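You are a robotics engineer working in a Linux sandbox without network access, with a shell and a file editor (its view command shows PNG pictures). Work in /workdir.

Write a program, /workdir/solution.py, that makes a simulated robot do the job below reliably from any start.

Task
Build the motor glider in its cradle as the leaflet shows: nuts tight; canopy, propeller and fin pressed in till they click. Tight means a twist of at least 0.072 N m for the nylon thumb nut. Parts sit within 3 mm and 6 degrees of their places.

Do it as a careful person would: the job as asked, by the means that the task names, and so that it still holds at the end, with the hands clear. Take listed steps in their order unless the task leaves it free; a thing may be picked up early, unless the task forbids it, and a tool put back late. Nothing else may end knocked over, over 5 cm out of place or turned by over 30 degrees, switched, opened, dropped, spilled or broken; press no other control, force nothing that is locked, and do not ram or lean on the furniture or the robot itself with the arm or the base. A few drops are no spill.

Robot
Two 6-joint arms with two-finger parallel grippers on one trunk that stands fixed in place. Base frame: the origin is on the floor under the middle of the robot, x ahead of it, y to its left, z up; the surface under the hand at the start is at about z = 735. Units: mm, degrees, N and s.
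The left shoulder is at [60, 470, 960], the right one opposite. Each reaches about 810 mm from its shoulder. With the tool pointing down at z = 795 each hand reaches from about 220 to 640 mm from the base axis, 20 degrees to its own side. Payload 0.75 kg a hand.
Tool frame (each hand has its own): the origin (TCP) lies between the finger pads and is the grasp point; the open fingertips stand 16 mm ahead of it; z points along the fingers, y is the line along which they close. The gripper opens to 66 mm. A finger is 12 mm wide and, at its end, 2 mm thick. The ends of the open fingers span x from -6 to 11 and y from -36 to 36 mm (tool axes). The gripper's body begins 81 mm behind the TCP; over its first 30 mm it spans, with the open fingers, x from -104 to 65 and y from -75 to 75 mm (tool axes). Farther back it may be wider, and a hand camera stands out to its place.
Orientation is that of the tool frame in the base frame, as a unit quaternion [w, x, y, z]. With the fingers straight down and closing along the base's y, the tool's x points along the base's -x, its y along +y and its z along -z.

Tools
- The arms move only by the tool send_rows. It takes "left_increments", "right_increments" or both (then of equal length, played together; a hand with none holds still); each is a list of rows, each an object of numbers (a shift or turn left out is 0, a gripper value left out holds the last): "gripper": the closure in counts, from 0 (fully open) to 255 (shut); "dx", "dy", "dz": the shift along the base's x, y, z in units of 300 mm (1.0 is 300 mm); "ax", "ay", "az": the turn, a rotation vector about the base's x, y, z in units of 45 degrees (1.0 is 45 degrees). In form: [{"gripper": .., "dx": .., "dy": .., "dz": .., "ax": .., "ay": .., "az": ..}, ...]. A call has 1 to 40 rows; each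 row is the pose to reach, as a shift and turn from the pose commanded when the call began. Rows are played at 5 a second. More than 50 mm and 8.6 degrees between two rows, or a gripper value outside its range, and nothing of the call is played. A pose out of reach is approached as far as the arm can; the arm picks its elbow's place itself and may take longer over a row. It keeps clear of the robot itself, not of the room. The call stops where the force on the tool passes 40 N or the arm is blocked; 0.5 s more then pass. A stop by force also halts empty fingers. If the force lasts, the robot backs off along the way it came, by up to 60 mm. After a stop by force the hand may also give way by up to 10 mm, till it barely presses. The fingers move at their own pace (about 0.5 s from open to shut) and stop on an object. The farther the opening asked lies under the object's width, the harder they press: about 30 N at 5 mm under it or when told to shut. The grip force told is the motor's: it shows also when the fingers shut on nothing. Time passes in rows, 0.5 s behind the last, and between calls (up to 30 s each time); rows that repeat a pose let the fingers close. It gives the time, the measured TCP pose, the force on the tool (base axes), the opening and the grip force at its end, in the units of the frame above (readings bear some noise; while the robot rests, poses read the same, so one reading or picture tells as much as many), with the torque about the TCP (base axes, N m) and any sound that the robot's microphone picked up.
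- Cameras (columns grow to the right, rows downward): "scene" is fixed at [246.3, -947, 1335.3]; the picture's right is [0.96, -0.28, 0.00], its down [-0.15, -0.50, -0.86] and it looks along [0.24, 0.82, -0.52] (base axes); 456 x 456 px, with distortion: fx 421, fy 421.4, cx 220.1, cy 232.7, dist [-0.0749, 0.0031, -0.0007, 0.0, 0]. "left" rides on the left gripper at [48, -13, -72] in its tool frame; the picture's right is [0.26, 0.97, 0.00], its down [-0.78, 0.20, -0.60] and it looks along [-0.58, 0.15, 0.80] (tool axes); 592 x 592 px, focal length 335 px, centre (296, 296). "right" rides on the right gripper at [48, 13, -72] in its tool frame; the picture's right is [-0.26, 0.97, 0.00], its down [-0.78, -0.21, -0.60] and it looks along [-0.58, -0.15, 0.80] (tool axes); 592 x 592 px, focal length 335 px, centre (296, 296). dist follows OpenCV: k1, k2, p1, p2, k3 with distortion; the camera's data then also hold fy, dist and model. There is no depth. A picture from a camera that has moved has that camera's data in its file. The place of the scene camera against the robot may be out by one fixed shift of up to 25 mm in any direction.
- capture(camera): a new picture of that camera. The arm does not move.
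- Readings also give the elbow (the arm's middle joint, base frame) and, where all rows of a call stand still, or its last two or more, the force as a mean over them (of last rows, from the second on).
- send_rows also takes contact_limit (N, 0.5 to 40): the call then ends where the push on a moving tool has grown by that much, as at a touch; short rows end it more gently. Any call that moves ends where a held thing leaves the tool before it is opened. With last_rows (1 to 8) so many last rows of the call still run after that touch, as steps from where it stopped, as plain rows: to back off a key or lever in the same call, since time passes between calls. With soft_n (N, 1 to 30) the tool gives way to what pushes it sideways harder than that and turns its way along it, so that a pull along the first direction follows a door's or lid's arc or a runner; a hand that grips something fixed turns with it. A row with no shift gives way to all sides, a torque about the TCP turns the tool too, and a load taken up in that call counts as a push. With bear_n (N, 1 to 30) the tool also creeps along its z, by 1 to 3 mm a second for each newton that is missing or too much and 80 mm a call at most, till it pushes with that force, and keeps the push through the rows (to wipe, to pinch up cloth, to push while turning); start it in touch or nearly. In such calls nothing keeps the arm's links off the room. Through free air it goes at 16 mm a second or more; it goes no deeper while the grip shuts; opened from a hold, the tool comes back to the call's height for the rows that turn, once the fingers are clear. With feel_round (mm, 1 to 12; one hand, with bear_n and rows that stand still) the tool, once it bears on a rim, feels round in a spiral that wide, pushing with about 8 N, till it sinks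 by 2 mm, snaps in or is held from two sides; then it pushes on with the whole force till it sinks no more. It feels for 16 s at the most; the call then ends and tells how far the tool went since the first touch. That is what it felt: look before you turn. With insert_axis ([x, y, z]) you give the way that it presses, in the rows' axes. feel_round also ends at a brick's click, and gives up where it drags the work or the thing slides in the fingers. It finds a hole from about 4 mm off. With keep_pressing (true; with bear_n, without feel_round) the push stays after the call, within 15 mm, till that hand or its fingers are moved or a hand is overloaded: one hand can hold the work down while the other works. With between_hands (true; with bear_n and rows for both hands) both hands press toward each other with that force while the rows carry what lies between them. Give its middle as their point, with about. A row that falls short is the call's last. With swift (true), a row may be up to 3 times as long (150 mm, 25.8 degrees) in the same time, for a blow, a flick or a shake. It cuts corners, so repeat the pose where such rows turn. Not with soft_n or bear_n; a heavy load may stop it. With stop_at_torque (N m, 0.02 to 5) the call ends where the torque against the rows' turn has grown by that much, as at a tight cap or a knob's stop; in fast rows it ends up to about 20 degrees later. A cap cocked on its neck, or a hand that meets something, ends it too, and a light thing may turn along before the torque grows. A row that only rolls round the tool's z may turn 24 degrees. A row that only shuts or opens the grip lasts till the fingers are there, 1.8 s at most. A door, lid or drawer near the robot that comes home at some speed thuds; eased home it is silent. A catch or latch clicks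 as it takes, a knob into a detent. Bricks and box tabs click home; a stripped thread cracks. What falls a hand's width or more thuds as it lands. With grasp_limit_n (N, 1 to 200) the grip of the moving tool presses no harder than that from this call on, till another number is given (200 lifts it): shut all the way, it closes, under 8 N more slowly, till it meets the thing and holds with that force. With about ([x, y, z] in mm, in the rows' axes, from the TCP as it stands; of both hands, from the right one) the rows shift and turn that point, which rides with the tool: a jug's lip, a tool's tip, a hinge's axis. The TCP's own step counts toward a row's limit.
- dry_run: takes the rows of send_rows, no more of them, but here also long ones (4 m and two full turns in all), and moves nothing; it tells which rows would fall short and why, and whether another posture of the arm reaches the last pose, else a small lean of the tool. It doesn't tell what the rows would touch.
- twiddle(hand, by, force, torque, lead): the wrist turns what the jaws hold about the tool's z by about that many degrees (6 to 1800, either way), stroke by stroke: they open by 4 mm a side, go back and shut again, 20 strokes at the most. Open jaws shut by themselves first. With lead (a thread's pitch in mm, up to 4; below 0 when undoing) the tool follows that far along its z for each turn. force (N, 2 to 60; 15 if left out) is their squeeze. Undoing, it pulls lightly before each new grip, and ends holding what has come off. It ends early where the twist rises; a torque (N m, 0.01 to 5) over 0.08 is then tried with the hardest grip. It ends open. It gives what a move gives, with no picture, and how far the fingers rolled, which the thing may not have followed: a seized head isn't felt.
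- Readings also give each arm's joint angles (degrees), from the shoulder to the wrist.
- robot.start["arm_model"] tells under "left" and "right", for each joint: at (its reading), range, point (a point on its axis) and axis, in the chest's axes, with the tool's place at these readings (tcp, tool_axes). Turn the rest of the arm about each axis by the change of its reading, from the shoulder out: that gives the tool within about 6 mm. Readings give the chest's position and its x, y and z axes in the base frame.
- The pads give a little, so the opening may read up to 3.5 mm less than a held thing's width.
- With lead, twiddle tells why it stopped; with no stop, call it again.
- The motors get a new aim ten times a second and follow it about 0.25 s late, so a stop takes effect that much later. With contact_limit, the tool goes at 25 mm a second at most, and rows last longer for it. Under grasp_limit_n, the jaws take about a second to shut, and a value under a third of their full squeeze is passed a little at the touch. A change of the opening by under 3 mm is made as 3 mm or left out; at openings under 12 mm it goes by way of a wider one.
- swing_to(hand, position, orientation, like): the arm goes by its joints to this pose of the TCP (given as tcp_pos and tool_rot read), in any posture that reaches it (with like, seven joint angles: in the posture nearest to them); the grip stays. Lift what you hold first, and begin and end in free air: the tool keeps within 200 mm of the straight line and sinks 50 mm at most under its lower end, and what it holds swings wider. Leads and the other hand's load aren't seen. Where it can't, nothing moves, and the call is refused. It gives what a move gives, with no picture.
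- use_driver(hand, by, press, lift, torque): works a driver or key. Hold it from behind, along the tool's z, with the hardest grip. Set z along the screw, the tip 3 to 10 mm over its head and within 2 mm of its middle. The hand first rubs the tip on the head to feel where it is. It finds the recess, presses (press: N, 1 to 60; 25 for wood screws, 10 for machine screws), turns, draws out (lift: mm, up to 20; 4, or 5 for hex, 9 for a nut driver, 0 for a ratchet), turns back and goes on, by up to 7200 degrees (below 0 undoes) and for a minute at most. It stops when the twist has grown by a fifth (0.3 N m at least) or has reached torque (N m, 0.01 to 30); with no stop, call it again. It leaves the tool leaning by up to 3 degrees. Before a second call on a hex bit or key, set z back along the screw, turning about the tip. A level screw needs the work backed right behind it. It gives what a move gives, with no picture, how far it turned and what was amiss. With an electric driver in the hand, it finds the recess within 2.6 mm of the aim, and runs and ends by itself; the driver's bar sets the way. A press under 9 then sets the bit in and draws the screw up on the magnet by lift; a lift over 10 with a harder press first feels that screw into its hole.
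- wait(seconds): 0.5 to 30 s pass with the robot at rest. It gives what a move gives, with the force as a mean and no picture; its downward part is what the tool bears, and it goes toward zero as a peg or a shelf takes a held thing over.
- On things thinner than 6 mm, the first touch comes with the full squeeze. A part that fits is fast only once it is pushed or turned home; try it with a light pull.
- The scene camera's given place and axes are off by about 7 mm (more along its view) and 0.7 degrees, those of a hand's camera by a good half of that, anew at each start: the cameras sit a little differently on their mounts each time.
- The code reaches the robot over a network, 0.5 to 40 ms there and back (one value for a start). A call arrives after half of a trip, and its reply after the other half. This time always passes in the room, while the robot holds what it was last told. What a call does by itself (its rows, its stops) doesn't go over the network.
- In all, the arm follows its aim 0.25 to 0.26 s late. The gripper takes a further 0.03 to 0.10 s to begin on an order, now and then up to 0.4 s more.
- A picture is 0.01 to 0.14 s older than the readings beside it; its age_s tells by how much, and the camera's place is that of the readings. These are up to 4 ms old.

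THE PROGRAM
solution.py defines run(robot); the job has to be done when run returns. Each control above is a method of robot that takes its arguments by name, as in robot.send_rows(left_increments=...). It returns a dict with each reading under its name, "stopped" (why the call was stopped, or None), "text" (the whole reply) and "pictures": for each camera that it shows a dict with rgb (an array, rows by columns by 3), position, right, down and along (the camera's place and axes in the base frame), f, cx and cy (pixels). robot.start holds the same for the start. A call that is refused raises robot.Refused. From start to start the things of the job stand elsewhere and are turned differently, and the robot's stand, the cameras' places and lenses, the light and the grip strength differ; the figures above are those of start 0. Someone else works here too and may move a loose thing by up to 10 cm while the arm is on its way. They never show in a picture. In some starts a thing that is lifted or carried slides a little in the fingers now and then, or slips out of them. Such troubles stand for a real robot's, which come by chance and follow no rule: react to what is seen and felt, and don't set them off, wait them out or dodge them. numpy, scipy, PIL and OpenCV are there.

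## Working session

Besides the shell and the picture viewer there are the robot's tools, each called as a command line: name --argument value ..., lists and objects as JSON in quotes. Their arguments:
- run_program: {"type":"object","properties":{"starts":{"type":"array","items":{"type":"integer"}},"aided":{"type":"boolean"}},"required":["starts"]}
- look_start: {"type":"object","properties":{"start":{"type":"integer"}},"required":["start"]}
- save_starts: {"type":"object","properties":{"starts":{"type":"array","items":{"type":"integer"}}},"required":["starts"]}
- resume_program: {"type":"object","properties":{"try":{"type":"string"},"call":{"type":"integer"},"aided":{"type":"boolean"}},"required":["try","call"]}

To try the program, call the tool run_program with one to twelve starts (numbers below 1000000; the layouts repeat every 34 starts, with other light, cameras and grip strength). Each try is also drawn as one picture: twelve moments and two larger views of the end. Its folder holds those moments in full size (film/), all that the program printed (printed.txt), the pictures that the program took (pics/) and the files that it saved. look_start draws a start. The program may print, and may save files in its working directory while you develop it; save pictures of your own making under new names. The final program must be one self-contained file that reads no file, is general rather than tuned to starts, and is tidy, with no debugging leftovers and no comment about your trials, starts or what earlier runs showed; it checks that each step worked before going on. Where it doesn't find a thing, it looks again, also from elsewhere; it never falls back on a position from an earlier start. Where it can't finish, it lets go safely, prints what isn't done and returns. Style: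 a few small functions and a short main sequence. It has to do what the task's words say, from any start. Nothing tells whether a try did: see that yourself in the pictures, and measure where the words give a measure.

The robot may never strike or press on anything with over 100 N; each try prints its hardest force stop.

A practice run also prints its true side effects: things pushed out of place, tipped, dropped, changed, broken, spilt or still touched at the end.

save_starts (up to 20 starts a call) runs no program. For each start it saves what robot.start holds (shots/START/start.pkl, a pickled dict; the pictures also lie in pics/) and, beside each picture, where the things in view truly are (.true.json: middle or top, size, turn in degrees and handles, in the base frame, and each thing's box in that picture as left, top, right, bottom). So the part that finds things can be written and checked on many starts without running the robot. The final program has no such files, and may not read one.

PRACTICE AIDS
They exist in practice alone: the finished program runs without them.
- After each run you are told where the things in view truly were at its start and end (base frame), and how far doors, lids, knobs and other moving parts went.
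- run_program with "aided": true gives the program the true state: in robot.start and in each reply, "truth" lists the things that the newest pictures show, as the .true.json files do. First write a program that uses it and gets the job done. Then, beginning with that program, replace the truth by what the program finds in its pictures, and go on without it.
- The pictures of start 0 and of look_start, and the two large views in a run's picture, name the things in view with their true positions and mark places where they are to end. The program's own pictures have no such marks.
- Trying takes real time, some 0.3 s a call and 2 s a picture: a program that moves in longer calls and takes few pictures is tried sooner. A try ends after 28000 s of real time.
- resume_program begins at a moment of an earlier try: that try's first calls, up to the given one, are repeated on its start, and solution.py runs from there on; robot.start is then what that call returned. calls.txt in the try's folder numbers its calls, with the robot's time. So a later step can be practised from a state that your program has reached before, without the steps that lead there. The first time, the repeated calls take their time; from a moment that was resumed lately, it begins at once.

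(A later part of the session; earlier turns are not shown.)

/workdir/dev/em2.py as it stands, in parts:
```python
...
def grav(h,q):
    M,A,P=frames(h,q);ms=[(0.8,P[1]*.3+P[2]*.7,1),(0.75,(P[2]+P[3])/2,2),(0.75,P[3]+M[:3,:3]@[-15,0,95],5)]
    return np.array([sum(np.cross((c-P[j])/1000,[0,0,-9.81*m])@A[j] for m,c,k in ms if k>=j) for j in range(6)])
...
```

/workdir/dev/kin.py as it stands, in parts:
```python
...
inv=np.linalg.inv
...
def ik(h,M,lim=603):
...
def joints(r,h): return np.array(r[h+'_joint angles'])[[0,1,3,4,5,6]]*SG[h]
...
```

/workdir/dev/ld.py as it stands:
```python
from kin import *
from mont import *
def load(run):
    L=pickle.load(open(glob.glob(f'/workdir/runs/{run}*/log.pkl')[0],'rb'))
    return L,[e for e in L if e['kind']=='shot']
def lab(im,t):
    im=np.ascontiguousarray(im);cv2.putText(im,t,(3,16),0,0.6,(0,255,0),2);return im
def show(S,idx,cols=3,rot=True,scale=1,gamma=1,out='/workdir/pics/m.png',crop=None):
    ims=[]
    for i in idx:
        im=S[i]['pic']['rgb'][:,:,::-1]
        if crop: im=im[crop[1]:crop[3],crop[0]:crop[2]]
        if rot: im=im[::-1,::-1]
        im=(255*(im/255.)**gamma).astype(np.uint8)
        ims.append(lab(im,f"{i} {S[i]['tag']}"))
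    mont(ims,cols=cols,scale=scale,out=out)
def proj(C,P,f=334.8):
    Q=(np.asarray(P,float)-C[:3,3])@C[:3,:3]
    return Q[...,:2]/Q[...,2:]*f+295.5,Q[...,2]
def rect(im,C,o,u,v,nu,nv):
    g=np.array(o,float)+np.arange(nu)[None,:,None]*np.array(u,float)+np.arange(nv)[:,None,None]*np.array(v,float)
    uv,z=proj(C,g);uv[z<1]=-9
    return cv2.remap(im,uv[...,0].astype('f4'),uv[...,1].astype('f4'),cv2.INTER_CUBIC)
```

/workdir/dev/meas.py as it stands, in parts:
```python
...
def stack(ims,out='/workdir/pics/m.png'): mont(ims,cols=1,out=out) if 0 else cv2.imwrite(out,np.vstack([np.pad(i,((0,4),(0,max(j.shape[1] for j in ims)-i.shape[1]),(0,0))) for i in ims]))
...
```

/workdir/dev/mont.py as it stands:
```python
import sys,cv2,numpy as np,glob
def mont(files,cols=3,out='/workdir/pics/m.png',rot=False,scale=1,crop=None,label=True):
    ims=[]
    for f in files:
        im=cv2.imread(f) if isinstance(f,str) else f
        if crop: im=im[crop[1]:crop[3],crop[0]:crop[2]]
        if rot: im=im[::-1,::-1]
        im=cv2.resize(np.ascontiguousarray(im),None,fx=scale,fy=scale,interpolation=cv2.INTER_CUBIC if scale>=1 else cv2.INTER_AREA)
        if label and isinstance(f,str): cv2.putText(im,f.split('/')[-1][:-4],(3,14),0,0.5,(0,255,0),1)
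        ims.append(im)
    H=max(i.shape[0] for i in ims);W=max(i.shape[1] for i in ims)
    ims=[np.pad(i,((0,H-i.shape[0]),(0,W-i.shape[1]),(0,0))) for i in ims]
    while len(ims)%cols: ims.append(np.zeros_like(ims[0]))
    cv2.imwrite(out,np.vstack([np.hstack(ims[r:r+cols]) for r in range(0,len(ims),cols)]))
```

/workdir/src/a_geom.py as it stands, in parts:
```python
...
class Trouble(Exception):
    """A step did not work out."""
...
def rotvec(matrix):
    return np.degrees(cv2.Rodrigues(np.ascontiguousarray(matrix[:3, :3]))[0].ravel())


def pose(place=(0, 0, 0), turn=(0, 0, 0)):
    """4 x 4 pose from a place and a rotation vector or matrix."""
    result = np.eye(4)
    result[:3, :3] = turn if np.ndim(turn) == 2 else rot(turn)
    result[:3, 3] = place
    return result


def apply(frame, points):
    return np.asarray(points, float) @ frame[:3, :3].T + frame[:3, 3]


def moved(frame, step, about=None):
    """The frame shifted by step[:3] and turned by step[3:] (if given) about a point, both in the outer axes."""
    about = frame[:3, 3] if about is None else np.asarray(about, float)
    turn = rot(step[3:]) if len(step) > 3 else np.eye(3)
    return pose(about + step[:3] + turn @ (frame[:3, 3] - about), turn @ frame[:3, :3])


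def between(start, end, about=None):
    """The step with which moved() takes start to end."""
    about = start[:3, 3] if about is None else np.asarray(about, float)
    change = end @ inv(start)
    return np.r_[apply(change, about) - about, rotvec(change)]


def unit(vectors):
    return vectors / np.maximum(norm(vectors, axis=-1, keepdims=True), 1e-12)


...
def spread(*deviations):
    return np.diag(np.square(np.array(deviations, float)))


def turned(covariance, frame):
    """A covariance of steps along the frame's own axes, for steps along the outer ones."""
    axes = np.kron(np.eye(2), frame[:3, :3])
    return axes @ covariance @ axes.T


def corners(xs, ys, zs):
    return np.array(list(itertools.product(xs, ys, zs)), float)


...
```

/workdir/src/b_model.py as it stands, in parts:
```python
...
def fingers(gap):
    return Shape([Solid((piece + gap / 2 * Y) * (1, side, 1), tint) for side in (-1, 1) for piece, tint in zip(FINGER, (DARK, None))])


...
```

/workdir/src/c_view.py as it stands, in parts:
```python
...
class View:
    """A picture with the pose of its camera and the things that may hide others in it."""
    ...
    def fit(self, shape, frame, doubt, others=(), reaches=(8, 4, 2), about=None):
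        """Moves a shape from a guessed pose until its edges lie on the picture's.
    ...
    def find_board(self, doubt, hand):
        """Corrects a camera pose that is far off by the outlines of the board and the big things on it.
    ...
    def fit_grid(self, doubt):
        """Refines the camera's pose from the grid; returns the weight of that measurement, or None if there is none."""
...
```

View /workdir/pics/m.png

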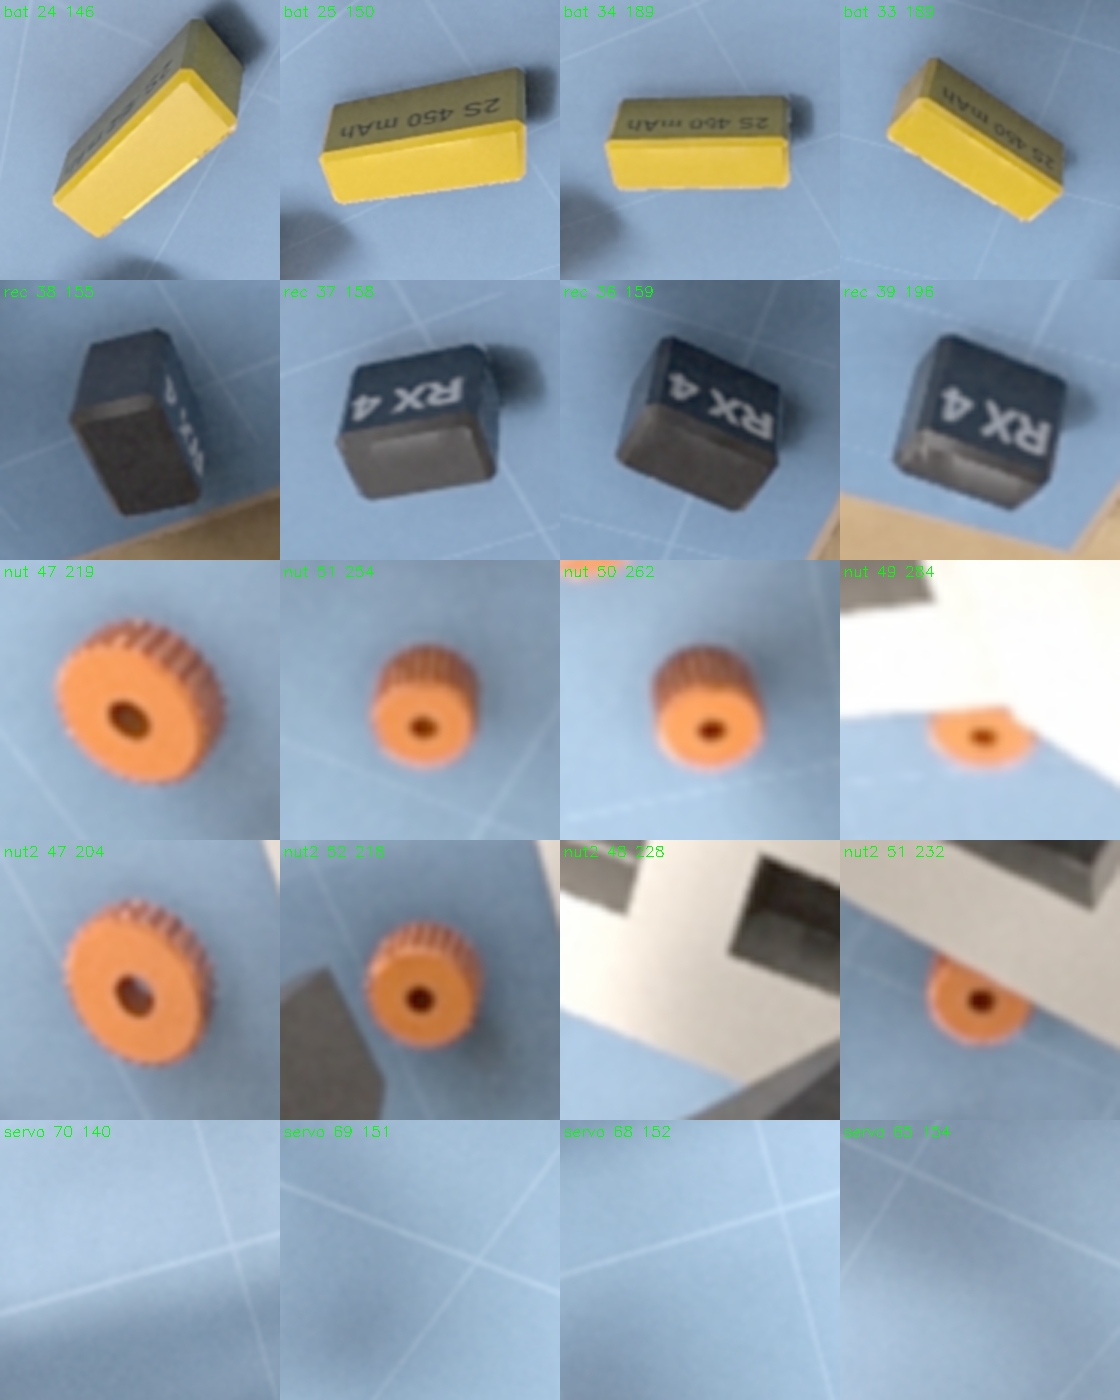

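```bash
cd /workdir; cat solution.py; cat dev/arm0.py | head -80; head -c 3500 runs/008_start3/printed.txt
```

```text
import numpy as np, pickle, time, os
from scipy.spatial.transform import Rotation as Rot
np.set_printoptions(precision=2,suppress=True,linewidth=170)
DOWN=np.diag([-1.,1,-1])
def q2R(q): return Rot.from_quat([q[1],q[2],q[3],q[0]]).as_matrix()
def R2q(R):
    q=Rot.from_matrix(R).as_quat(); return [float(q[3]),float(q[0]),float(q[1]),float(q[2])]
def rv(v): return Rot.from_rotvec(np.radians(np.array(v,float))).as_matrix()
def lg(R): return np.degrees(Rot.from_matrix(R).as_rotvec())
def rx(a): return rv([a,0,0])
def ry(a): return rv([0,a,0])
def rz(a): return rv([0,0,a])
def T(p=(0,0,0),R=np.eye(3)):
    M=np.eye(4);M[:3,:3]=R;M[:3,3]=p;return M
inv=np.linalg.inv
def ori(yaw=0,pitch=0,roll=0): return rz(yaw)@ry(-pitch)@rx(roll)@DOWN
SH={'left':np.array([60.,470,960]),'right':np.array([60.,-470,960])}
SG={'left':np.array([-1,1,1,-1,1,-1.]),'right':np.ones(6)}
LO=np.array([-175,-104,2,-175,-105,-175.]);HI=np.array([175,70,178,175,126,175.])
def fk(h,q):
    R=rz(q[0])@ry(q[1]);p=SH[h]+R@[59.55,0,300];R=R@ry(q[2]);p=p+R@[0,0,300]
    R=R@rz(q[3])@ry(q[4])@rz(q[5]);return T(p+199.8*R[:,2],R)
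def ik(h,M,lim=603):
    w=M[:3,3]-199.8*M[:3,2]-SH[h];d=np.linalg.norm(w)
    if d>lim or d<150: return None
    a=np.hypot(59.55,300);b=np.degrees(np.arctan2(59.55,300))
    q0=np.degrees(np.arctan2(w[1],w[0]))
    e=np.degrees(np.arccos((d*d-a*a-300**2)/(2*a*300)))
    q1=np.degrees(np.arctan2(np.hypot(w[0],w[1]),w[2])-np.arccos((d*d+a*a-300**2)/(2*a*d)))-b
    q2=e+b
    N=(rz(q0)@ry(q1+q2)).T@M[:3,:3]
    q=np.array([q0,q1,q2,np.degrees(np.arctan2(N[1,2],N[0,2])),np.degrees(np.arccos(np.clip(N[2,2],-1,1))),np.degrees(np.arctan2(N[2,1],-N[2,0]))])
    return q if np.all(q>LO+3) and np.all(q<HI-3) else None
def joints(r,h): return np.array(r[h+'_joint angles'])[[0,1,3,4,5,6]]*SG[h]
def tcp(r,h): return T(r[h+'_tcp_pos'],q2R(r[h+'_tool_rot']))
def campose(p): return T(p['position'],np.array([p['right'],p['down'],p['along']]).T)
LOG=[]
class Arm:
    def __init__(s,robot,h):
        s.r=robot;s.h=h;s.last=robot.start;s.cmd=tcp(robot.start,h)
    def move(s,M,g=None,step=30,hold=2,check=True,**kw):
        d=M[:3,3]-s.cmd[:3,3]; w=lg(M[:3,:3]@s.cmd[:3,:3].T)
        n=max(1,int(np.ceil(max(np.linalg.norm(d)/step,np.linalg.norm(w)/7))))
        rows=[]
        for i in list(range(1,n+1))+[n]*hold:
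            a=d*i/n;b=w*i/n
            if check and ik(s.h,T(s.cmd[:3,3]+a,rv(b)@s.cmd[:3,:3]),605) is None: print('path bad');return None
            r=dict(zip(('dx','dy','dz','ax','ay','az'),map(float,np.r_[a/300,b/45])))
            if g is not None: r['gripper']=g
            rows.append(r)
        s.last=s.r.send_rows(**{s.h+'_increments':rows},**kw);s.cmd=M.copy()
        LOG.append(dict(kind='move',h=s.h,cmd=M.copy(),r=s.last))
        if s.last['stopped']: print(s.last['stopped'])
        return s.last
    def shot(s,tag=''):
        r=s.r.capture(camera=s.h); LOG.append(dict(kind='shot',h=s.h,tag=tag,pic=r['pictures'][s.h],r=s.last,cmd=s.cmd.copy(),truth=r.get('truth'))); return r
    def up(s,z=960):
        M=s.cmd.copy()
        if M[2,3]<z:
            M[2,3]=z
            while ik(s.h,M) is None: M[:2,3]+=(SH[s.h]-M[:3,3])[:2]*0.01
            s.move(M,hold=0)
    def look(s,target,az,el,zmin,tag='',dist=110):
        al=np.array([np.cos(np.radians(az))*np.cos(np.radians(el)),np.sin(np.radians(az))*np.cos(np.radians(el)),-np.sin(np.radians(el))])
        R=ori(az,53-el)
        for dd in np.arange(dist,260,5.):
            p=np.array(target)-al*dd-R@np.array([48,0,-72])
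            if p[2]>=zmin and ik(s.h,T(p,R),598) is not None:
                if s.move(T(p,R)) is None: return
                return s.shot(tag)
        print('no view',tag,az,el)
def run(robot):
    L=Arm(robot,'left');R=Arm(robot,'right')
    M=T([520,-330,900],ori(20,20));R.move(M,hold=3)
    def st(tag,r):
        LOG.append(dict(kind='x',tag=tag,r=r));print(tag,r['time'],r['right_tcp_pos'],lg(q2R(r['right_tool_rot'])@M[:3,:3].T).round(1),r['right_wrist_force'],r['stopped'] or '',[(k,v) for k,v in r.items() if not k.startswith(('left','right_','chest','time','text','stopped','pictures','right joints'))] or '')
    go=lambda rows,**k:robot.send_rows(right_increments=rows,**k)
    for k in range(5): st('zero',go([dict(dx=0)]))
    for k in range(3): st('zero5',go([dict(dx=0)]*5))
    for k in range(8): st('tiny',go([dict(dz=-.1/300)]))
    for k in range(8): st('1mm',go([dict(dz=-1/300)]))
    for k in range(6): st('1mm h3',go([dict(dz=-1/300)]*4))
    for k in range(4): st('grip',go([dict(gripper=255-k*40)]))
    R.cmd=M@np.eye(4);R.cmd[2,3]-=14.8
    R.move(T([350,-450,790],ori(20,20)),g=255);st('low',R.last)
    st('touch',go([dict(dz=-4*k/300) for k in range(1,13)],contact_limit=4))
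    st('zero',go([dict(dx=0)]*2))
    st('-2',go([dict(dz=-2/300)]*2))
    st('-2',go([dict(dz=-2/300)]*2))
    st('-4',go([dict(dz=-4/300)]*2))
    st('+4',go([dict(dz=4/300)]*2))
    st('+4',go([dict(dz=4/300)]*2))
    st('+4',go([dict(dz=4/300)]*2))
    st('+4',go([dict(dz=4/300)]*2))
    st('bear',go([dict(dz=0)]*5,bear_n=5,insert_axis=[0,0,-1]))
    st('zero',go([dict(dx=0)]*2))
    st('+20',go([dict(dz=20/300)]*2))
    pickle.dump(LOG,open('log.pkl','wb'))
LOG=[]
class Arm:
    def __init__(s,robot,h):
        s.r=robot;s.h=h;s.last=robot.start;s.cmd=tcp(robot.start,h)
    def move(s,M,g=None,step=30,hold=2,check=True,**kw):
        d=M[:3,3]-s.cmd[:3,3]; w=lg(M[:3,:3]@s.cmd[:3,:3].T)
        n=max(1,int(np.ceil(max(np.linalg.norm(d)/step,np.linalg.norm(w)/7))))
        rows=[]
        for i in list(range(1,n+1))+[n]*hold:
            a=d*i/n;b=w*i/n
            if check and ik(s.h,T(s.cmd[:3,3]+a,rv(b)@s.cmd[:3,:3]),605) is None: print('path bad');return None
            r=dict(zip(('dx','dy','dz','ax','ay','az'),map(float,np.r_[a/300,b/45])))
            if g is not None: r['gripper']=g
            rows.append(r)
        s.last=s.r.send_rows(**{s.h+'_increments':rows},**kw);s.cmd=M.copy()
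        LOG.append(dict(kind='move',h=s.h,cmd=M.copy(),r=s.last))
        if s.last['stopped']: print(s.last['stopped'])
        return s.last
    def shot(s,tag=''):
        r=s.r.capture(camera=s.h); LOG.append(dict(kind='shot',h=s.h,tag=tag,pic=r['pictures'][s.h],r=s.last,cmd=s.cmd.copy(),truth=r.get('truth'))); return r
    def up(s,z=960):
        M=s.cmd.copy()
        if M[2,3]<z:
            M[2,3]=z
            while ik(s.h,M) is None: M[:2,3]+=(SH[s.h]-M[:3,3])[:2]*0.01
            s.move(M,hold=0)
    def look(s,target,az,el,zmin,tag='',dist=110):
        al=np.array([np.cos(np.radians(az))*np.cos(np.radians(el)),np.sin(np.radians(az))*np.cos(np.radians(el)),-np.sin(np.radians(el))])
        R=ori(az,53-el)
        for dd in np.arange(dist,260,5.):
            p=np.array(target)-al*dd-R@np.array([48,0,-72])
            if p[2]>=zmin and ik(s.h,T(p,R),598) is not None:
                if s.move(T(p,R)) is None: return
                return s.shot(tag)
        print('no view',tag,az,el)
zero 4.1 [518.6, -330.8, 906.6] [0.9 0.4 0. ] [0.9, 0.8, 0.3]  
zero 4.8 [518.5, -330.8, 906.4] [0.8 0.5 0. ] [-1.0, 0.9, 1.0]  
zero 5.5 [518.4, -330.8, 906.3] [0.8 0.5 0. ] [-0.4, 0.4, 0.9]  
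zero 6.2 [518.5, -330.9, 906.0] [0.8 0.5 0. ] [-0.6, 0.5, 0.1]  
zero 6.9 [518.5, -331.0, 905.9] [0.8 0.5 0. ] [0.8, 0.6, 1.9]  
zero5 8.5 [518.4, -331.0, 905.6] [0.8 0.5 0. ] [-1.3, -0.2, 0.3]  
zero5 10.0 [518.3, -330.9, 905.3] [0.8 0.6 0.1] [-0.3, 0.1, 0.4]  
zero5 11.5 [518.2, -331.0, 905.1] [0.9 0.6 0.1] [-0.7, -0.5, 0.6]  
tiny 12.2 [518.3, -331.0, 905.0] [0.8 0.6 0.1] [0.3, -0.5, 0.7]  
tiny 12.9 [518.3, -331.0, 904.9] [0.9 0.6 0.1] [0.7, 0.2, 1.5]  
tiny 13.6 [518.8, -330.8, 905.0] [0.9 0.4 0. ] [0.3, 0.4, 1.7]  
tiny 14.4 [518.7, -330.9, 904.8] [0.9 0.4 0. ] [0.9, 0.1, 1.7]  
tiny 15.1 [518.5, -331.0, 904.8] [0.9 0.4 0. ] [0.2, 0.0, 0.6]  
tiny 15.8 [518.4, -331.0, 904.6] [0.8 0.5 0. ] [-0.3, -0.1, 0.8]  
tiny 16.5 [519.1, -330.9, 903.8] [0.9 0.3 0. ] [0.4, 0.0, 1.6]  
tiny 17.2 [519.0, -331.0, 903.6] [0.9 0.4 0. ] [0.0, 0.7, 0.2]  
1mm 17.9 [519.0, -330.7, 902.7] [0.9 0.3 0. ] [1.0, -0.4, 1.2]  
1mm 18.7 [518.9, -330.8, 902.5] [0.9 0.3 0. ] [0.9, 0.2, 1.4]  
1mm 19.4 [519.1, -330.8, 901.1] [0.9 0.3 0. ] [0.2, 0.1, 0.8]  
1mm 20.1 [519.0, -330.8, 900.7] [0.9 0.3 0. ] [0.6, 0.2, -0.1]  
1mm 20.8 [519.0, -330.8, 899.1] [0.9 0.3 0. ] [0.3, -0.5, 1.4]  
1mm 21.5 [519.0, -330.8, 898.7] [0.9 0.3 0. ] [0.6, 0.5, 1.3]  
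1mm 22.2 [519.3, -330.6, 897.4] [0.9 0.3 0. ] [0.3, -0.1, 0.4]  
1mm 23.0 [518.8, -331.0, 896.0] [0.9 0.3 0. ] [0.4, 0.0, 1.7]  
1mm h3 24.3 [519.0, -330.8, 894.5] [0.9 0.4 0. ] [0.3, 0.3, 0.4]  
1mm h3 25.6 [518.6, -331.0, 893.2] [ 0.9  0.4 -0.1] [0.5, 1.0, 0.5]  
1mm h3 26.9 [518.5, -331.0, 892.2] [ 0.9  0.4 -0.1] [0.2, -0.1, 0.5]  
1mm h3 28.2 [518.7, -331.0, 891.4] [ 0.9  0.4 -0.1] [-0.2, 0.6, 0.4]  
1mm h3 29.6 [518.6, -331.0, 891.2] [ 0.9  0.4 -0.1] [-0.4, 0.1, 0.2]  
1mm h3 30.9 [519.1, -330.9, 890.8] [ 0.9  0.3 -0.1] [0.6, -0.2, 0.7]  
grip 32.0 [518.6, -330.2, 890.6] [0.9 0.4 0.3] [0.5, -0.1, 0.6]  
grip 32.9 [518.5, -330.1, 890.4] [0.9 0.4 0.3] [0.0, 0.1, 0.3]  
grip 33.8 [518.4, -330.2, 890.2] [0.9 0.4 0.3] [0.8, 0.3, 0.7]  
grip 34.7 [518.5, -330.2, 889.9] [0.9 0.4 0.3] [0.0, 0.3, -0.2]  
low 37.2 [345.8, -449.7, 793.0] [1.4 0.8 0.4] [1.9, 0.7, -1.1]  
touch 40.5 [348.1, -450.5, 751.5] [1.1 0.1 0.5] [0.1, -1.0, 4.4] stopped in row 12 (right hand): the force on the tool changed by as much as was asked; the commanded pose now lies on the row's line, as far along as the tool got 
zero 41.5 [348.1, -450.5, 751.5] [1.  0.1 0.6] [-1.6, -1.1, 2.4]  
-2 42.4 [348.6, -450.9, 751.5] [ 1.1 -0.2  0.6] [-6.3, -0.5, 11.6]  
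-2 43.3 [348.8, -450.9, 751.7] [ 1.  -0.4  0.5] [-8.5, -1.3, 16.6]  
-4 44.5 [347.7, -448.7, 751.6] [ 0.8 -0.8  0.8] [-0.9, 2.1, 5.5] stopped in row 2 (right hand): the force on the tool passed its limit at 44 N (the readings are from after the stop); the commanded pose is now the measured one [('stops so far', '1, the hardest at 44 N')]
+4 45.5 [346.5, -451.1, 752.4] [ 0.7 -0.5  0.6] [0.2, -0.2, -1.4]  [('stops so far', '1, the hardest at 44 N')]
+4 46.4 [347.5, -451.0, 756.9] [ 0.7 -0.7  0.7] [0.1, 0.6, -1.1]  [('stops so far', '1, the hardest at 44 N')]
+4 47.3 [347.2, -451.0, 760.4] [ 0.7 -0.6  0.7] [1.1, -0.9, -1.3]  [('stops so far', '1, the hardest at 44 N')]
+4 48.2 [347.6, -451.2, 764.5] [ 0.7 -0.6  0.7] [0.7, 1.3, -0.9]  [('stops so far', '1, the hardest at 44 N')]
bear 49.7 [348.7, -451.4, 757.6] [ 0.
```

```bash
cd /workdir; cat dev/em2.py; python3 -c "
import pickle
s=pickle.load(open('shots/0/start.pkl','rb'))
for k,v in s.items():
    if k not in('pictures','text'): print(k,str(v)[:900])
"
```

```text
from ld import *
from scipy.optimize import least_squares
L,S=load('006');Cs=pickle.load(open('C006.pkl','rb'))
def d6(A,B): return np.r_[(A-B)[:3,3],lg(A[:3,:3]@B[:3,:3].T)]
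B=T([455,-70,747])
def frames(h,q,dl=np.zeros(4)):
    R=rz(q[0]);A=[R[:,2],R[:,1]];P=[SH[h],SH[h]];R=R@ry(q[1]);p=SH[h]+R@[59.55+dl[0],0,300+dl[1]];A.append(R[:,1]);P.append(p)
    R=R@ry(q[2]);w=p+R@[0,dl[3],300+dl[2]];A.append(R[:,2]);P.append(w);R=R@rz(q[3]);A.append(R[:,1]);P.append(w);R=R@ry(q[4]);A.append(R[:,2]);P.append(w);R=R@rz(q[5])
    return T(w+199.8*R[:,2],R),np.array(A),np.array(P)
def grav(h,q):
    M,A,P=frames(h,q);ms=[(0.8,P[1]*.3+P[2]*.7,1),(0.75,(P[2]+P[3])/2,2),(0.75,P[3]+M[:3,:3]@[-15,0,95],5)]
    return np.array([sum(np.cross((c-P[j])/1000,[0,0,-9.81*m])@A[j] for m,c,k in ms if k>=j) for j in range(6)])
if __name__=='__main__':
  for h in ('left','right'):
    ids=[i for i in Cs if S[i]['h']==h]
    Xs=[inv(tcp(S[i]['r'],h))@campose(S[i]['pic']) for i in ids];X=Xs[0].copy();X[:3,3]=np.mean(Xs,0)[:3,3]
    Q=np.array([ik(h,campose(S[i]['pic'])@inv(X),606) for i in ids]);Qj=np.array([joints(S[i]['r'],h) for i in ids]);print((Q-Qj).std(0));Q=Qj
    G=np.array([grav(h,q) for q in Q]);sg=[]
    for q,i in zip(Q,ids):
        j=[k for k,e in enumerate(L) if e is S[i]][0];prev=[e for e in L[:j] if e['h']==h and e['kind']=='move'][-2]
        sg.append(np.tanh((q-joints(prev['r'],h))/1))
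    names=dict(off=6,cam=6,bs=3,br=3,fl=6,bl=6,dl=4,sc=6,gs=6)
    for use in (['off','cam'],['off','cam','bs'],['off','cam','bs','br'],['off','cam','bs','fl'],['off','cam','bs','bl'],['off','cam','bs','dl'],['off','cam','bs','sc'],['off','cam','bs','gs'],list(names)):
        def un(p):
            d={k:np.zeros(n) for k,n in names.items()};o=0
            for k in use: d[k]=p[o:o+names[k]];o+=names[k]
            return d
        def res(p):
            d=un(p)
            return np.concatenate([d6(T(d['bs'])@T(SH[h],rv(d['br']))@T(-SH[h])@frames(h,q+d['off']+d['fl']*g+d['bl']*s+d['sc']*(q-Q.mean(0))/100+d['gs']*np.tanh(g/0.02),d['dl'])[0]@X@T(d['cam'][:3],rv(d['cam'][3:])),B@Cs[i])*[1,1,1,3,3,3] for q,i,g,s in zip(Q,ids,G,sg)]+[p*0.1])
        n=sum(names[k] for k in use);p=least_squares(res,np.zeros(n)).x;d=un(p)
        print(h,use[-1],res(p)[:-n].reshape(-1,6).std(0),d['bs'],d[use[-1]])
    print(d)
stopped None
time 0.0
left_tcp_pos [341.1, 91.0, 1004.1]
left_tool_rot [-0.006, 0.002, 1.0, 0.009]
left_wrist_force [-0.5, -0.8, 0.8]
left_moment [0.03, 0.0, -0.04]
left_finger_gap 66.0
left_grip_force 0.0
left_joint angles [53.5, 24.0, 0.0, 67.1, 0.0, 90.1, 53.2]
left_elbow [164.8, 327.9, 1210.0]
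right_tcp_pos [262.9, -120.9, 1086.1]
right_tool_rot [-0.004, -0.003, 1.0, -0.009]
right_wrist_force [0.6, -0.7, 0.6]
right_moment [0.01, -0.02, 0.01]
right_finger_gap 66.0
right_grip_force 0.0
right_joint angles [59.9, 10.0, 0.0, 72.2, -0.1, 98.9, 59.6]
right_elbow [115.0, -373.9, 1245.0]
chest position [-0.0, 0.0, 960.0]
chest axes [[1.0, 0.0, 0.0], [0.0, 1.0, 0.0], [0.0, 0.0, 1.0]]
arm_model {'left': {'at': [53.46, 24.01, 0.0, 67.12, -0.04, 90.13, 53.16], 'range': [[-175.0, 175.0], [-104.0, 70.0], [0.0, 0.0], [2.0, 178.0], [-175.0, 175.0], [-105.0, 126.0], [-175.0, 175.0]], 'point': [[60.0, 470.0, -48.0], [60.0, 470.0, 0.0], [60.0, 470.0, 0.0], [165.1, 328.2, 249.8], [284.1, 167.6, 245.9], [343.7, 87.2, 243.9], [342.3, 89.1, 139.2]], 'axis': [[0.0, 0.0, -1.0], [0.8034, 0.5954, 0.0], [0.0, 0.0, 0.0], [0.8034, 0.5954, 0.0], [-0.5953, 0.8033, 0.0198], [0.8034, 0.5954, 0.0007], [0.0125, -0.0181, 0.9998]], 'slides': [False, False, False, False, False, False, False], 'tcp': [341.2, 90.9, 44.2], 'tool_axes': [[-0.9999, 0.0043, 0.0118], [0.0045, 0.9998, 0.0181], [-0.0117, 0.0181, -0.9998]]}, 'right': {'at': [59.88, 9.97, 0.0, 72.24, -0.05, 98.91, 59.56], 'range': [[-175.0, 175.0], [-104.0, 70.0], [0.0, 0.0], [2.0, 178.0], [-175.0, 175.0], [-105.0, 126.0], [-175.0, 175.0]], 'point': 
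```

```bash
cd /workdir/dev; cat > t2.py <<'E'
from em2 import *
import glob
for run in sorted(glob.glob('../runs/00[5678]*/log.pkl')):
  L=pickle.load(open(run,'rb'))
  for h in('left','right'):
    M=[e for e in L if e['kind']=='move' and e['h']==h];rows=[];prev=None
    for e in M:
        if e['r']['stopped'] or 'short' in e['r']['text'] : break
        qc=ik(h,e['cmd'],606);qm=joints(e['r'],h)
        if qc is None: break
        if prev is not None: rows.append((qm-qc,grav(h,qm),np.tanh((qm-prev)/1.5),qm))
        prev=qm
    if len(rows)<10: continue
    D,G,S_,Q=map(np.array,zip(*rows));print(run,h,len(D))
    for j in range(6):
        A=np.c_[G[:,j],S_[:,j],np.ones(len(D))];c=np.linalg.lstsq(A,D[:,j],rcond=None)[0];print('  ',j,c,'res %.2f raw %.2f'%((A@c-D[:,j]).std(),D[:,j].std()),'G range',G[:,j].min().round(2),G[:,j].max().round(2))
E
python3 t2.py
```

```text
Traceback (most recent call last):
  File "/workdir/dev/t2.py", line 6, in <module>
    M=[e for e in L if e['kind']=='move' and e['h']==h];rows=[];prev=None
                       ~^^^^^^^^
KeyError: 'kind'
```

```bash
cd /workdir/dev; sed -i "s/if e\['kind'\]=='move'/if e.get('kind')=='move'/; s/00\[5678\]/00[67]/" t2.py; sed -i "s/if e\['r'\]\['stopped'\] or 'short' in e\['r'\]\['text'\] : break/if e['r']['stopped']: print(e['r']['stopped'][:80]);break/" t2.py; python3 t2.py
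```

```text
../runs/006_start0/log.pkl left 39
   0 [ 0.   -0.08  0.18] res 0.33 raw 0.33 G range 0.0 0.0
   1 [ 0.24 -0.8  -1.63] res 0.59 raw 0.88 G range 3.09 8.55
   2 [-0.81 -0.58  2.66] res 0.87 raw 1.00 G range 2.48 3.46
   3 [-2.12 -0.25 -0.67] res 0.86 raw 0.91 G range -0.14 0.32
   4 [ 1.14 -0.23  0.6 ] res 1.09 raw 1.12 G range -0.21 0.33
   5 [-218.5    -0.3     0.13] res 0.82 raw 0.92 G range -0.01 0.0
../runs/006_start0/log.pkl right 48
   0 [ 0.   -0.09 -0.35] res 0.29 raw 0.30 G range 0.0 0.0
   1 [ 0.34 -0.81 -1.94] res 0.82 raw 1.10 G range 3.44 8.41
   2 [-0.83 -0.17  2.41] res 1.20 raw 1.26 G range 1.81 3.41
   3 [-1.27 -0.19  0.92] res 0.85 raw 0.87 G range -0.22 0.21
   4 [-0.6   0.03  1.01] res 1.29 raw 1.29 G range -0.28 0.37
   5 [-100.33   -0.45   -0.51] res 0.99 raw 1.07 G range -0.0 0.01
../runs/007_start2/log.pkl right 41
   0 [ 0.    0.01 -0.47] res 0.32 raw 0.32 G range 0.0 0.0
   1 [ 0.46 -0.96 -2.69] res 0.46 raw 0.68 G range 3.71 7.23
   2 [-0.34 -0.79  1.01] res 0.36 raw 0.49 G range 2.13 3.38
   3 [-4.53 -0.32  0.92] res 0.31 raw 0.36 G range -0.12 0.21
   4 [ 0.57 -0.46  0.97] res 0.37 raw 0.43 G range -0.27 0.29
   5 [-13.87   0.07  -0.96] res 0.38 raw 0.39 G range -0.0 0.01
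../runs/007_start6/log.pkl right 41
   0 [ 0.   -1.03 -1.05] res 0.43 raw 0.55 G range 0.0 0.0
   1 [ 0.99 -0.91 -4.85] res 0.57 raw 1.11 G range 1.34 6.67
   2 [-1.22 -0.45 -0.09] res 0.42 raw 0.61 G range 2.04 3.34
   3 [ 7.37 -0.63  2.24] res 0.45 raw 0.66 G range -0.1 0.2
   4 [1.61 0.27 4.46] res 0.39 raw 0.43 G range -0.3 0.28
   5 [67.33 -1.01 -4.  ] res 1.09 raw 1.20 G range -0.0 0.01
../runs/007_start7/log.pkl right 42
   0 [ 0.   -0.03 -0.57] res 0.30 raw 0.30 G range 0.0 0.0
   1 [ 0.54 -0.91 -3.45] res 0.52 raw 0.77 G range 2.77 7.22
   2 [-0.26 -0.32  0.85] res 0.39 raw 0.42 G range 2.28 3.38
   3 [-3.92  0.02  1.19] res 0.36 raw 0.40 G range -0.13 0.19
   4 [-0.16 -0.1   1.01] res 0.57 raw 0.57 G range -0.29 0.29
   5 [ 4.76 -0.11 -1.3 ] res 0.45 raw 0.46 G range -0.0 0.01
```

```bash
cd /workdir; df -h . | tail -1
python3 - <<'E'
import cv2,numpy as np
ims=[cv2.imread(f'/workdir/shots/{k}/pics/000_scene.png') for k in (1,2,5,9,12,22)]
cv2.imwrite('/workdir/pics/m.png',np.vstack([np.hstack(ims[:3]),np.hstack(ims[3:])]))
E
ls runs/007_start2/film | head -20
```

```text
/dev/vda        252G  1.9G   80G   3% /
00_0s.png
01_6s.png
02_12s.png
03_18s.png
04_27s.png
05_32s.png
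06_43s.png
07_48s.png
08_53s.png
09_58s.png
10_63s.png
11_66s.png
```

View /workdir/pics/m.png

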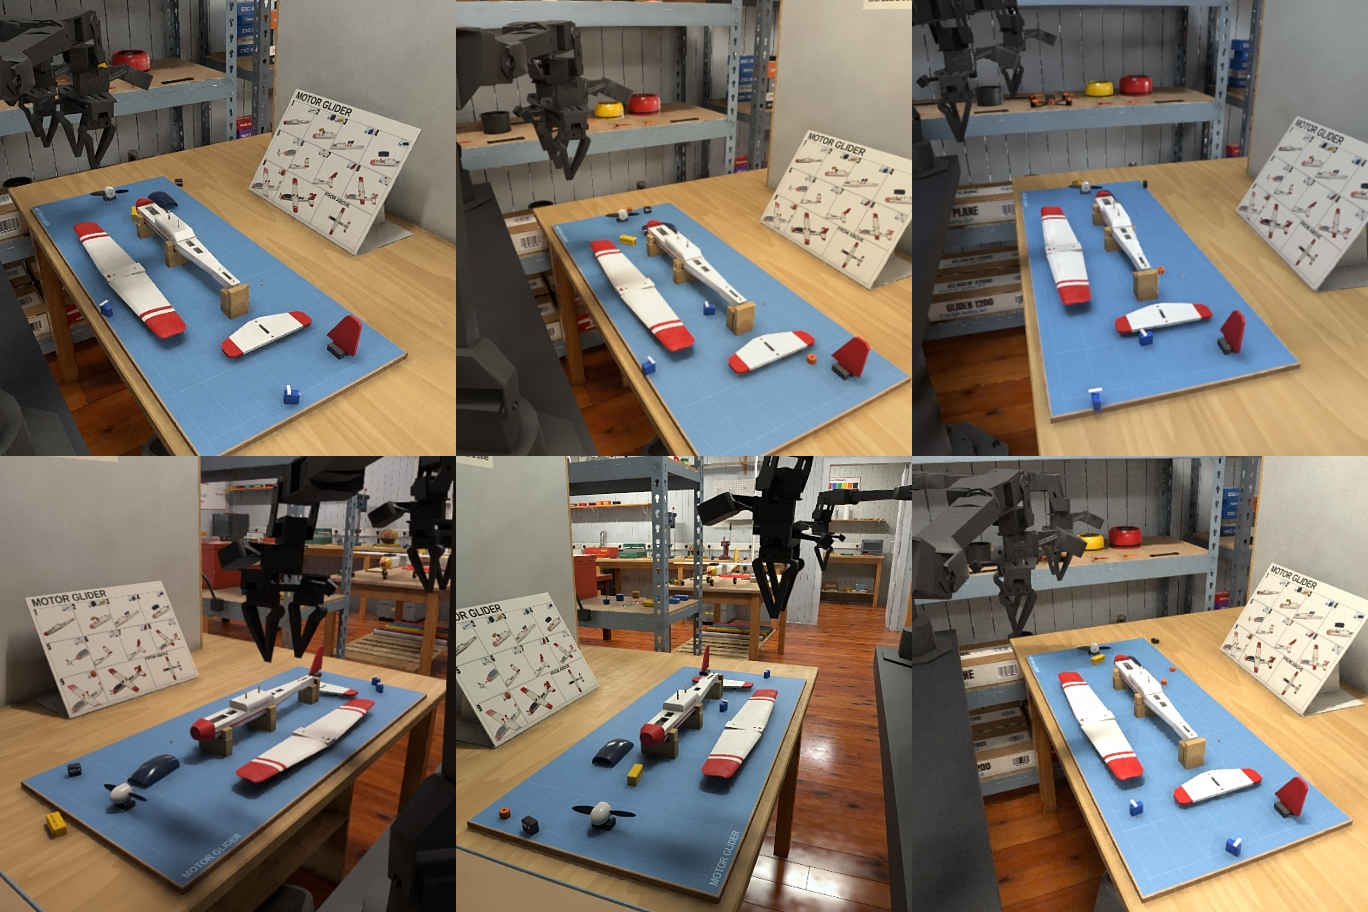

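```bash
cd /workdir/src; cat > d_arm.py <<'E'
from c_view import *  #DEV


# ---------------------------------------------------------------- the arms

UPPER_ARM, FOREARM, HAND = np.array([59.55, 0.0, 300.0]), 300.0, 199.8
LOWEST, HIGHEST = np.array([-120, -90, 27, -150, 12, -166]), np.array([120, 66, 160, 150, 120, 166])
STICTION = np.array([0.23, 0.42, 0.3, 0.07, 0.07, 0.07])
STIFFNESS = np.radians([43, 265, 227, 78, 37, 10.4]) * 1000
SCATTER = spread(0.3, 0.3, 0.3, 0.15, 0.15, 0.15)


def tool_for(joints):
    """The tool's pose, from the shoulder."""
    upper = rot(joints[0] * Z) @ rot(joints[1] * Y)
    fore = upper @ rot(joints[2] * Y)
    hand = fore @ rot(joints[3] * Z) @ rot(joints[4] * Y) @ rot(joints[5] * Z)
    return pose(upper @ UPPER_ARM + FOREARM * fore[:, 2] + HAND * hand[:, 2], hand)


def joints_for(tools):
    """Joint angles for one or many tool poses; out of reach the arm is stretched toward them."""
    wrist = tools[..., :3, 3] - HAND * tools[..., :3, 2]
    (x, y, z), far, upper, crook = np.moveaxis(wrist, -1, 0), norm(wrist, axis=-1), norm(UPPER_ARM), np.arctan2(*UPPER_ARM[::2])
    waist = np.arctan2(y, x)
    shoulder = np.arctan2(np.hypot(x, y), z) - np.arccos(np.clip((far ** 2 + upper ** 2 - FOREARM ** 2) / (2 * upper * far), -1, 1)) - crook
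    elbow = np.arccos(np.clip((far ** 2 - upper ** 2 - FOREARM ** 2) / (2 * upper * FOREARM), -1, 1)) + crook
    (cw, cp), (sw, sp) = np.cos([waist, shoulder + elbow])[..., None], np.sin([waist, shoulder + elbow])[..., None]
    out, side, up = cw * tools[..., 0, :3] + sw * tools[..., 1, :3], cw * tools[..., 1, :3] - sw * tools[..., 0, :3], tools[..., 2, :3]
    down, along = cp * out - sp * up, sp * out + cp * up
    return np.degrees(np.stack([waist, shoulder, elbow, np.arctan2(side[..., 2], down[..., 2]), np.arccos(np.clip(along[..., 2], -1, 1)),
                                np.arctan2(along[..., 1], -along[..., 0])], -1))


def spare(joints):
    """How far the joints are from the nearest end of their working range."""
    return np.minimum(joints - LOWEST, HIGHEST - joints).min(-1)


def slopes(function, values, about=None):
    """How the pose that a function gives changes with each of its values."""
    here = function(values)
    return np.array([between(here, function(values + step), about) for step in 0.01 * np.eye(len(values))]).T / 0.01


def subdivided(path, shift=32.0, turn=7.0):
    """A path of joint angles in steps that move the tool by no more than these."""
    result = []
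    for start, end in zip(path, path[1:]):
        tools = [tool_for(joints) for joints in np.linspace(start, end, 7)]
        steps = np.array([between(a, b) for a, b in zip(tools, tools[1:])])
        count = 6 * max(norm(steps[:, :3], axis=1).max() / shift, norm(steps[:, 3:], axis=1).max() / turn)
        result += list(np.linspace(start, end, int(count) + 2)[1:])
    return np.array(result)


def camera_of(picture):
    return pose(picture['position'], np.array([picture['right'], picture['down'], picture['along']]).T)


class Arm:
    """One arm with its hand and camera. It learns how its readings differ from where the hand truly is."""

    def __init__(self, robot, side):
        self.robot, self.side = robot, side
        self.shoulder = np.add(robot.start['chest position'], robot.start['arm_model'][side]['point'][1])
        self.errors, self.sightings = np.zeros(18), []
        self.prior = self.error_doubt = spread(40, 40, 8, 0.7, 0.7, 0.7, 0.7, 0.7, 0.7, 3, 3, 3, 1, 1, 1, 0.4, 0.4, 0.4)
        self.read(robot.start)
        self.given_mount = inv(tool_for(self.joints)) @ pose(-self.shoulder) @ camera_of(robot.start['pictures'][side])
        self.mount, self.mount_doubt = self.given_mount, spread(4, 4, 4, 0.4, 0.4, 0.4)
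        self.load, self.hold = None, None

    def read(self, reply):
        w, *axis = reply[self.side + '_tool_rot']
        turn = 2 * np.degrees(np.arctan2(norm(axis), w)) * unit(np.array(axis))
        self.joints = joints_for(pose(reply[self.side + '_tcp_pos'] - self.shoulder, turn))
        self.gap = reply[self.side + '_finger_gap']
        self.force, self.moment = np.array(reply[self.side + '_wrist_force']), np.array(reply[self.side + '_moment'])
        return reply

    def ends(self, errors):
        """What the errors put before and behind the chain of joints."""
        return pose(self.shoulder - (520, 0, 747) + errors[:3], errors[3:6]), pose(errors[12:15], errors[15:])

    def tool_at(self, joints, errors=None):
        errors = self.errors if errors is None else errors
        base, tip = self.ends(errors)
        return base @ tool_for(joints + errors[6:12]) @ tip

    def joints_at(self, tools):
        base, tip = self.ends(self.errors)
        return joints_for(inv(base) @ tools @ inv(tip)) - self.errors[6:12]

    @property
    def tool(self):
        return self.tool_at(self.joints)

    @property
    def hand(self):
        return fingers(self.gap), self.tool

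    # ------------------------------------------------------------ seeing

    def camera_slopes(self, joints):
        return slopes(lambda errors: self.tool_at(joints, errors) @ self.mount, self.errors)

    def look(self, picture=None):
        """Takes a picture, and improves the arm's calibration by what it shows of the board."""
        picture = picture or self.robot.capture(camera=self.side)['pictures'][self.side]
        self.joints = joints_for(pose(-self.shoulder) @ camera_of(picture) @ inv(self.given_mount))
        view, change = View(picture, self.tool @ self.mount), self.camera_slopes(self.joints)
        doubt = change @ self.error_doubt @ change.T + 4 * SCATTER
        if np.diag(doubt)[:3].max() > 5 ** 2 or np.diag(doubt)[3:].max() > 1.2 ** 2:
            doubt = view.find_board(doubt, (fingers(self.gap - 6), self.tool))
        weight = None if doubt is None else view.fit_grid(doubt)
        if weight is not None:
            self.sightings.append([self.joints, view.camera, inv(inv(weight) + SCATTER), change])
            self.calibrate()
        view.camera = self.tool @ self.mount
        return view

    def calibrate(self):
        for _ in range(3):
            total, pull = inv(self.prior), inv(self.prior) @ self.errors
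            for index, sighting in enumerate(self.sightings):
                joints, camera, weight, change = sighting
                if len(self.sightings) < 8:
                    change = sighting[3] = self.camera_slopes(joints)
                miss = between(camera, self.tool_at(joints) @ self.mount)
                if len(self.sightings) > 4:
                    weight = weight / (1 + miss @ weight @ miss / 20)
                total, pull = total + change.T @ weight @ change, pull + change.T @ weight @ miss
            self.error_doubt = inv(total)
            self.errors = self.errors - self.error_doubt @ pull

    def find_fingers(self, view):
        """Measures where the camera sits on the hand."""
        tool, doubt = view.camera @ inv(self.mount), self.mount_doubt
        shifts = np.sqrt(np.diag(doubt)[:2]) * corners((-0.75, 0.75), (-0.75, 0.75), [0])[:, :2]
        fits = [view.fit(fingers(self.gap), tool @ pose((*shift, 0)), turned(doubt, tool), reaches=(14, 8, 4, 2)) for shift in shifts]
        found, doubt, agree, expected = max(fits, key=lambda fit: fit[2])
        if agree > 0.5 * expected:
            self.mount, self.mount_doubt = inv(found) @ view.camera, turned(2 * doubt, inv(tool))
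            self.calibrate()

    # ------------------------------------------------------------ moving

    def play(self, path, gap=None, **options):
        """Goes through joint angles from where the arm is now, a little ahead of them to overcome friction."""
        lead = STICTION * np.tanh(np.diff(np.vstack([self.joints, path]), axis=0) / 0.1)
        return self.send(np.vstack([path + lead, path[-1] + lead[-1], path[-1]]), gap, **options)

    def send(self, aims, gap=None, **options):
        start = tool_for(self.joints)
        steps = [between(start, tool_for(aim)) / (300, 300, 300, 45, 45, 45) for aim in aims]
        rows = [dict(zip(('dx', 'dy', 'dz', 'ax', 'ay', 'az'), step.tolist())) for step in steps]
        for row, opening in zip(rows, np.broadcast_to(gap, len(rows)) if gap is not None else ()):
            row['gripper'] = int(np.clip((66.2 - opening) / 0.2612, 0, 255)) if opening else 255
        return self.read(self.robot.send_rows(**{self.side + '_increments': rows}, **options))

    def follow(self, path, gap=None):
        """Goes along a path of any length through free air."""
        path = subdivided([self.joints, *path])
        while len(path):
            turns = [norm(rotvec(tool_for(joints) @ inv(tool_for(self.joints)))) for joints in path[:36]]
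            count = int(np.sum(np.maximum.accumulate(turns) < 150))
            stopped = self.play(path[:count], gap)['stopped']
            if stopped and 'reach' not in stopped and 'short' not in stopped:
                raise Trouble(stopped)
            path = path[count:]
            path = subdivided([self.joints, *path], 40, 8) if len(path) else path

    def glide(self, goal, gap=None, step=10.0, **options):
        """Goes to a tool pose near by on a straight line."""
        start, change = self.tool, between(self.tool, goal)
        count = int(max(norm(change[:3]) / step, norm(change[3:]) / 5)) + 1
        path = self.joints_at(np.array([moved(start, change * share) for share in np.linspace(0, 1, count + 1)[1:]]))
        path[:, 2] = np.maximum(path[:, 2], 17)
        return self.play(path, gap, **options)

    def settle(self, goal, point, tolerance, axis=Z):
        """Corrects the tool's pose till a point that rides with it is on its mark, most exactly across an axis."""
        rider, across = apply(inv(goal), point), np.eye(3) - np.outer(axis, axis)
        for _ in range(7):
            here = apply(self.tool, rider)
            miss = between(self.tool, goal, here)
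            if norm(miss[:3]) > max(2.0, tolerance) or norm(miss[3:]) > max(1.0, tolerance / 2):
                self.glide(goal)
            elif norm(across @ miss[:3]) > tolerance:
                change = slopes(self.tool_at, self.joints, here)[:, 3:]
                turns = np.linalg.lstsq(np.r_[across @ change[:3], 0.5 * change[3:]], np.r_[across @ miss[:3], 0.5 * miss[3:]], rcond=None)[0]
                self.play((self.joints + np.r_[0, 0, 0, turns])[None])
            else:
                break

    def grip(self, gap, **options):
        self.send([self.joints], gap, **options)
E
cd ../dev; cat > t3.py <<'E'
from dv import *
from d_arm import *
rng=np.random.default_rng(0);Q=rng.uniform(LOWEST,HIGHEST,(200,6));Q[:,1]=rng.uniform(-10,60,200);Q[:,2]=rng.uniform(27,100,200)
T=np.array([tool_for(q) for q in Q]);print(np.abs(joints_for(T)-Q).max(),joints_for(T[0])-Q[0])
class R: pass
r=R();r.start=pickle.load(open('../shots/0/start.pkl','rb'))
for s in('left','right'):
    t=time.time();a=Arm(r,s);print(a.joints,r.start[s+'_joint angles']);v=a.look(r.start['pictures'][s]);t1=time.time();a.find_fingers(v);print(a.errors,between(a.given_mount,a.mount),np.sqrt(np.diag(a.mount_doubt)),t1-t,time.time()-t1)
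E
python3 t3.py
```

```text
2.1316282072803006e-13 [ 0. -0.  0.  0.  0.  0.]
[-53.46  23.96  67.21   0.06  90.07 -53.23] [53.5, 24.0, 0.0, 67.1, 0.0, 90.1, 53.2]
[62.01 66.58 -0.5  -0.06  0.12  0.39  0.39  0.02  0.03 -0.36  0.15 -2.88 -0.04  0.04  0.01  0.02  0.03 -0.05] [-1.12 -1.48 -2.   -0.09 -0.16 -0.71] [0.06 0.05 0.17 0.16 0.13 0.1 ] 0.3028287887573242 0.06512236595153809
[59.9   9.94 72.27 -0.13 98.91 59.53] [59.9, 10.0, 0.0, 72.2, -0.1, 98.9, 59.6]
[74.16 61.86  2.07  0.05  0.26 -0.07 -0.07  0.09 -0.02  3.44  0.72 -0.05 -0.04  0.04 -0.04  0.    0.08 -0.  ] [-2.79 -4.45 -1.61  0.33 -0.16  0.14] [0.05 0.05 0.15 0.16 0.13 0.09] 0.34360504150390625 0.06606650352478027
```

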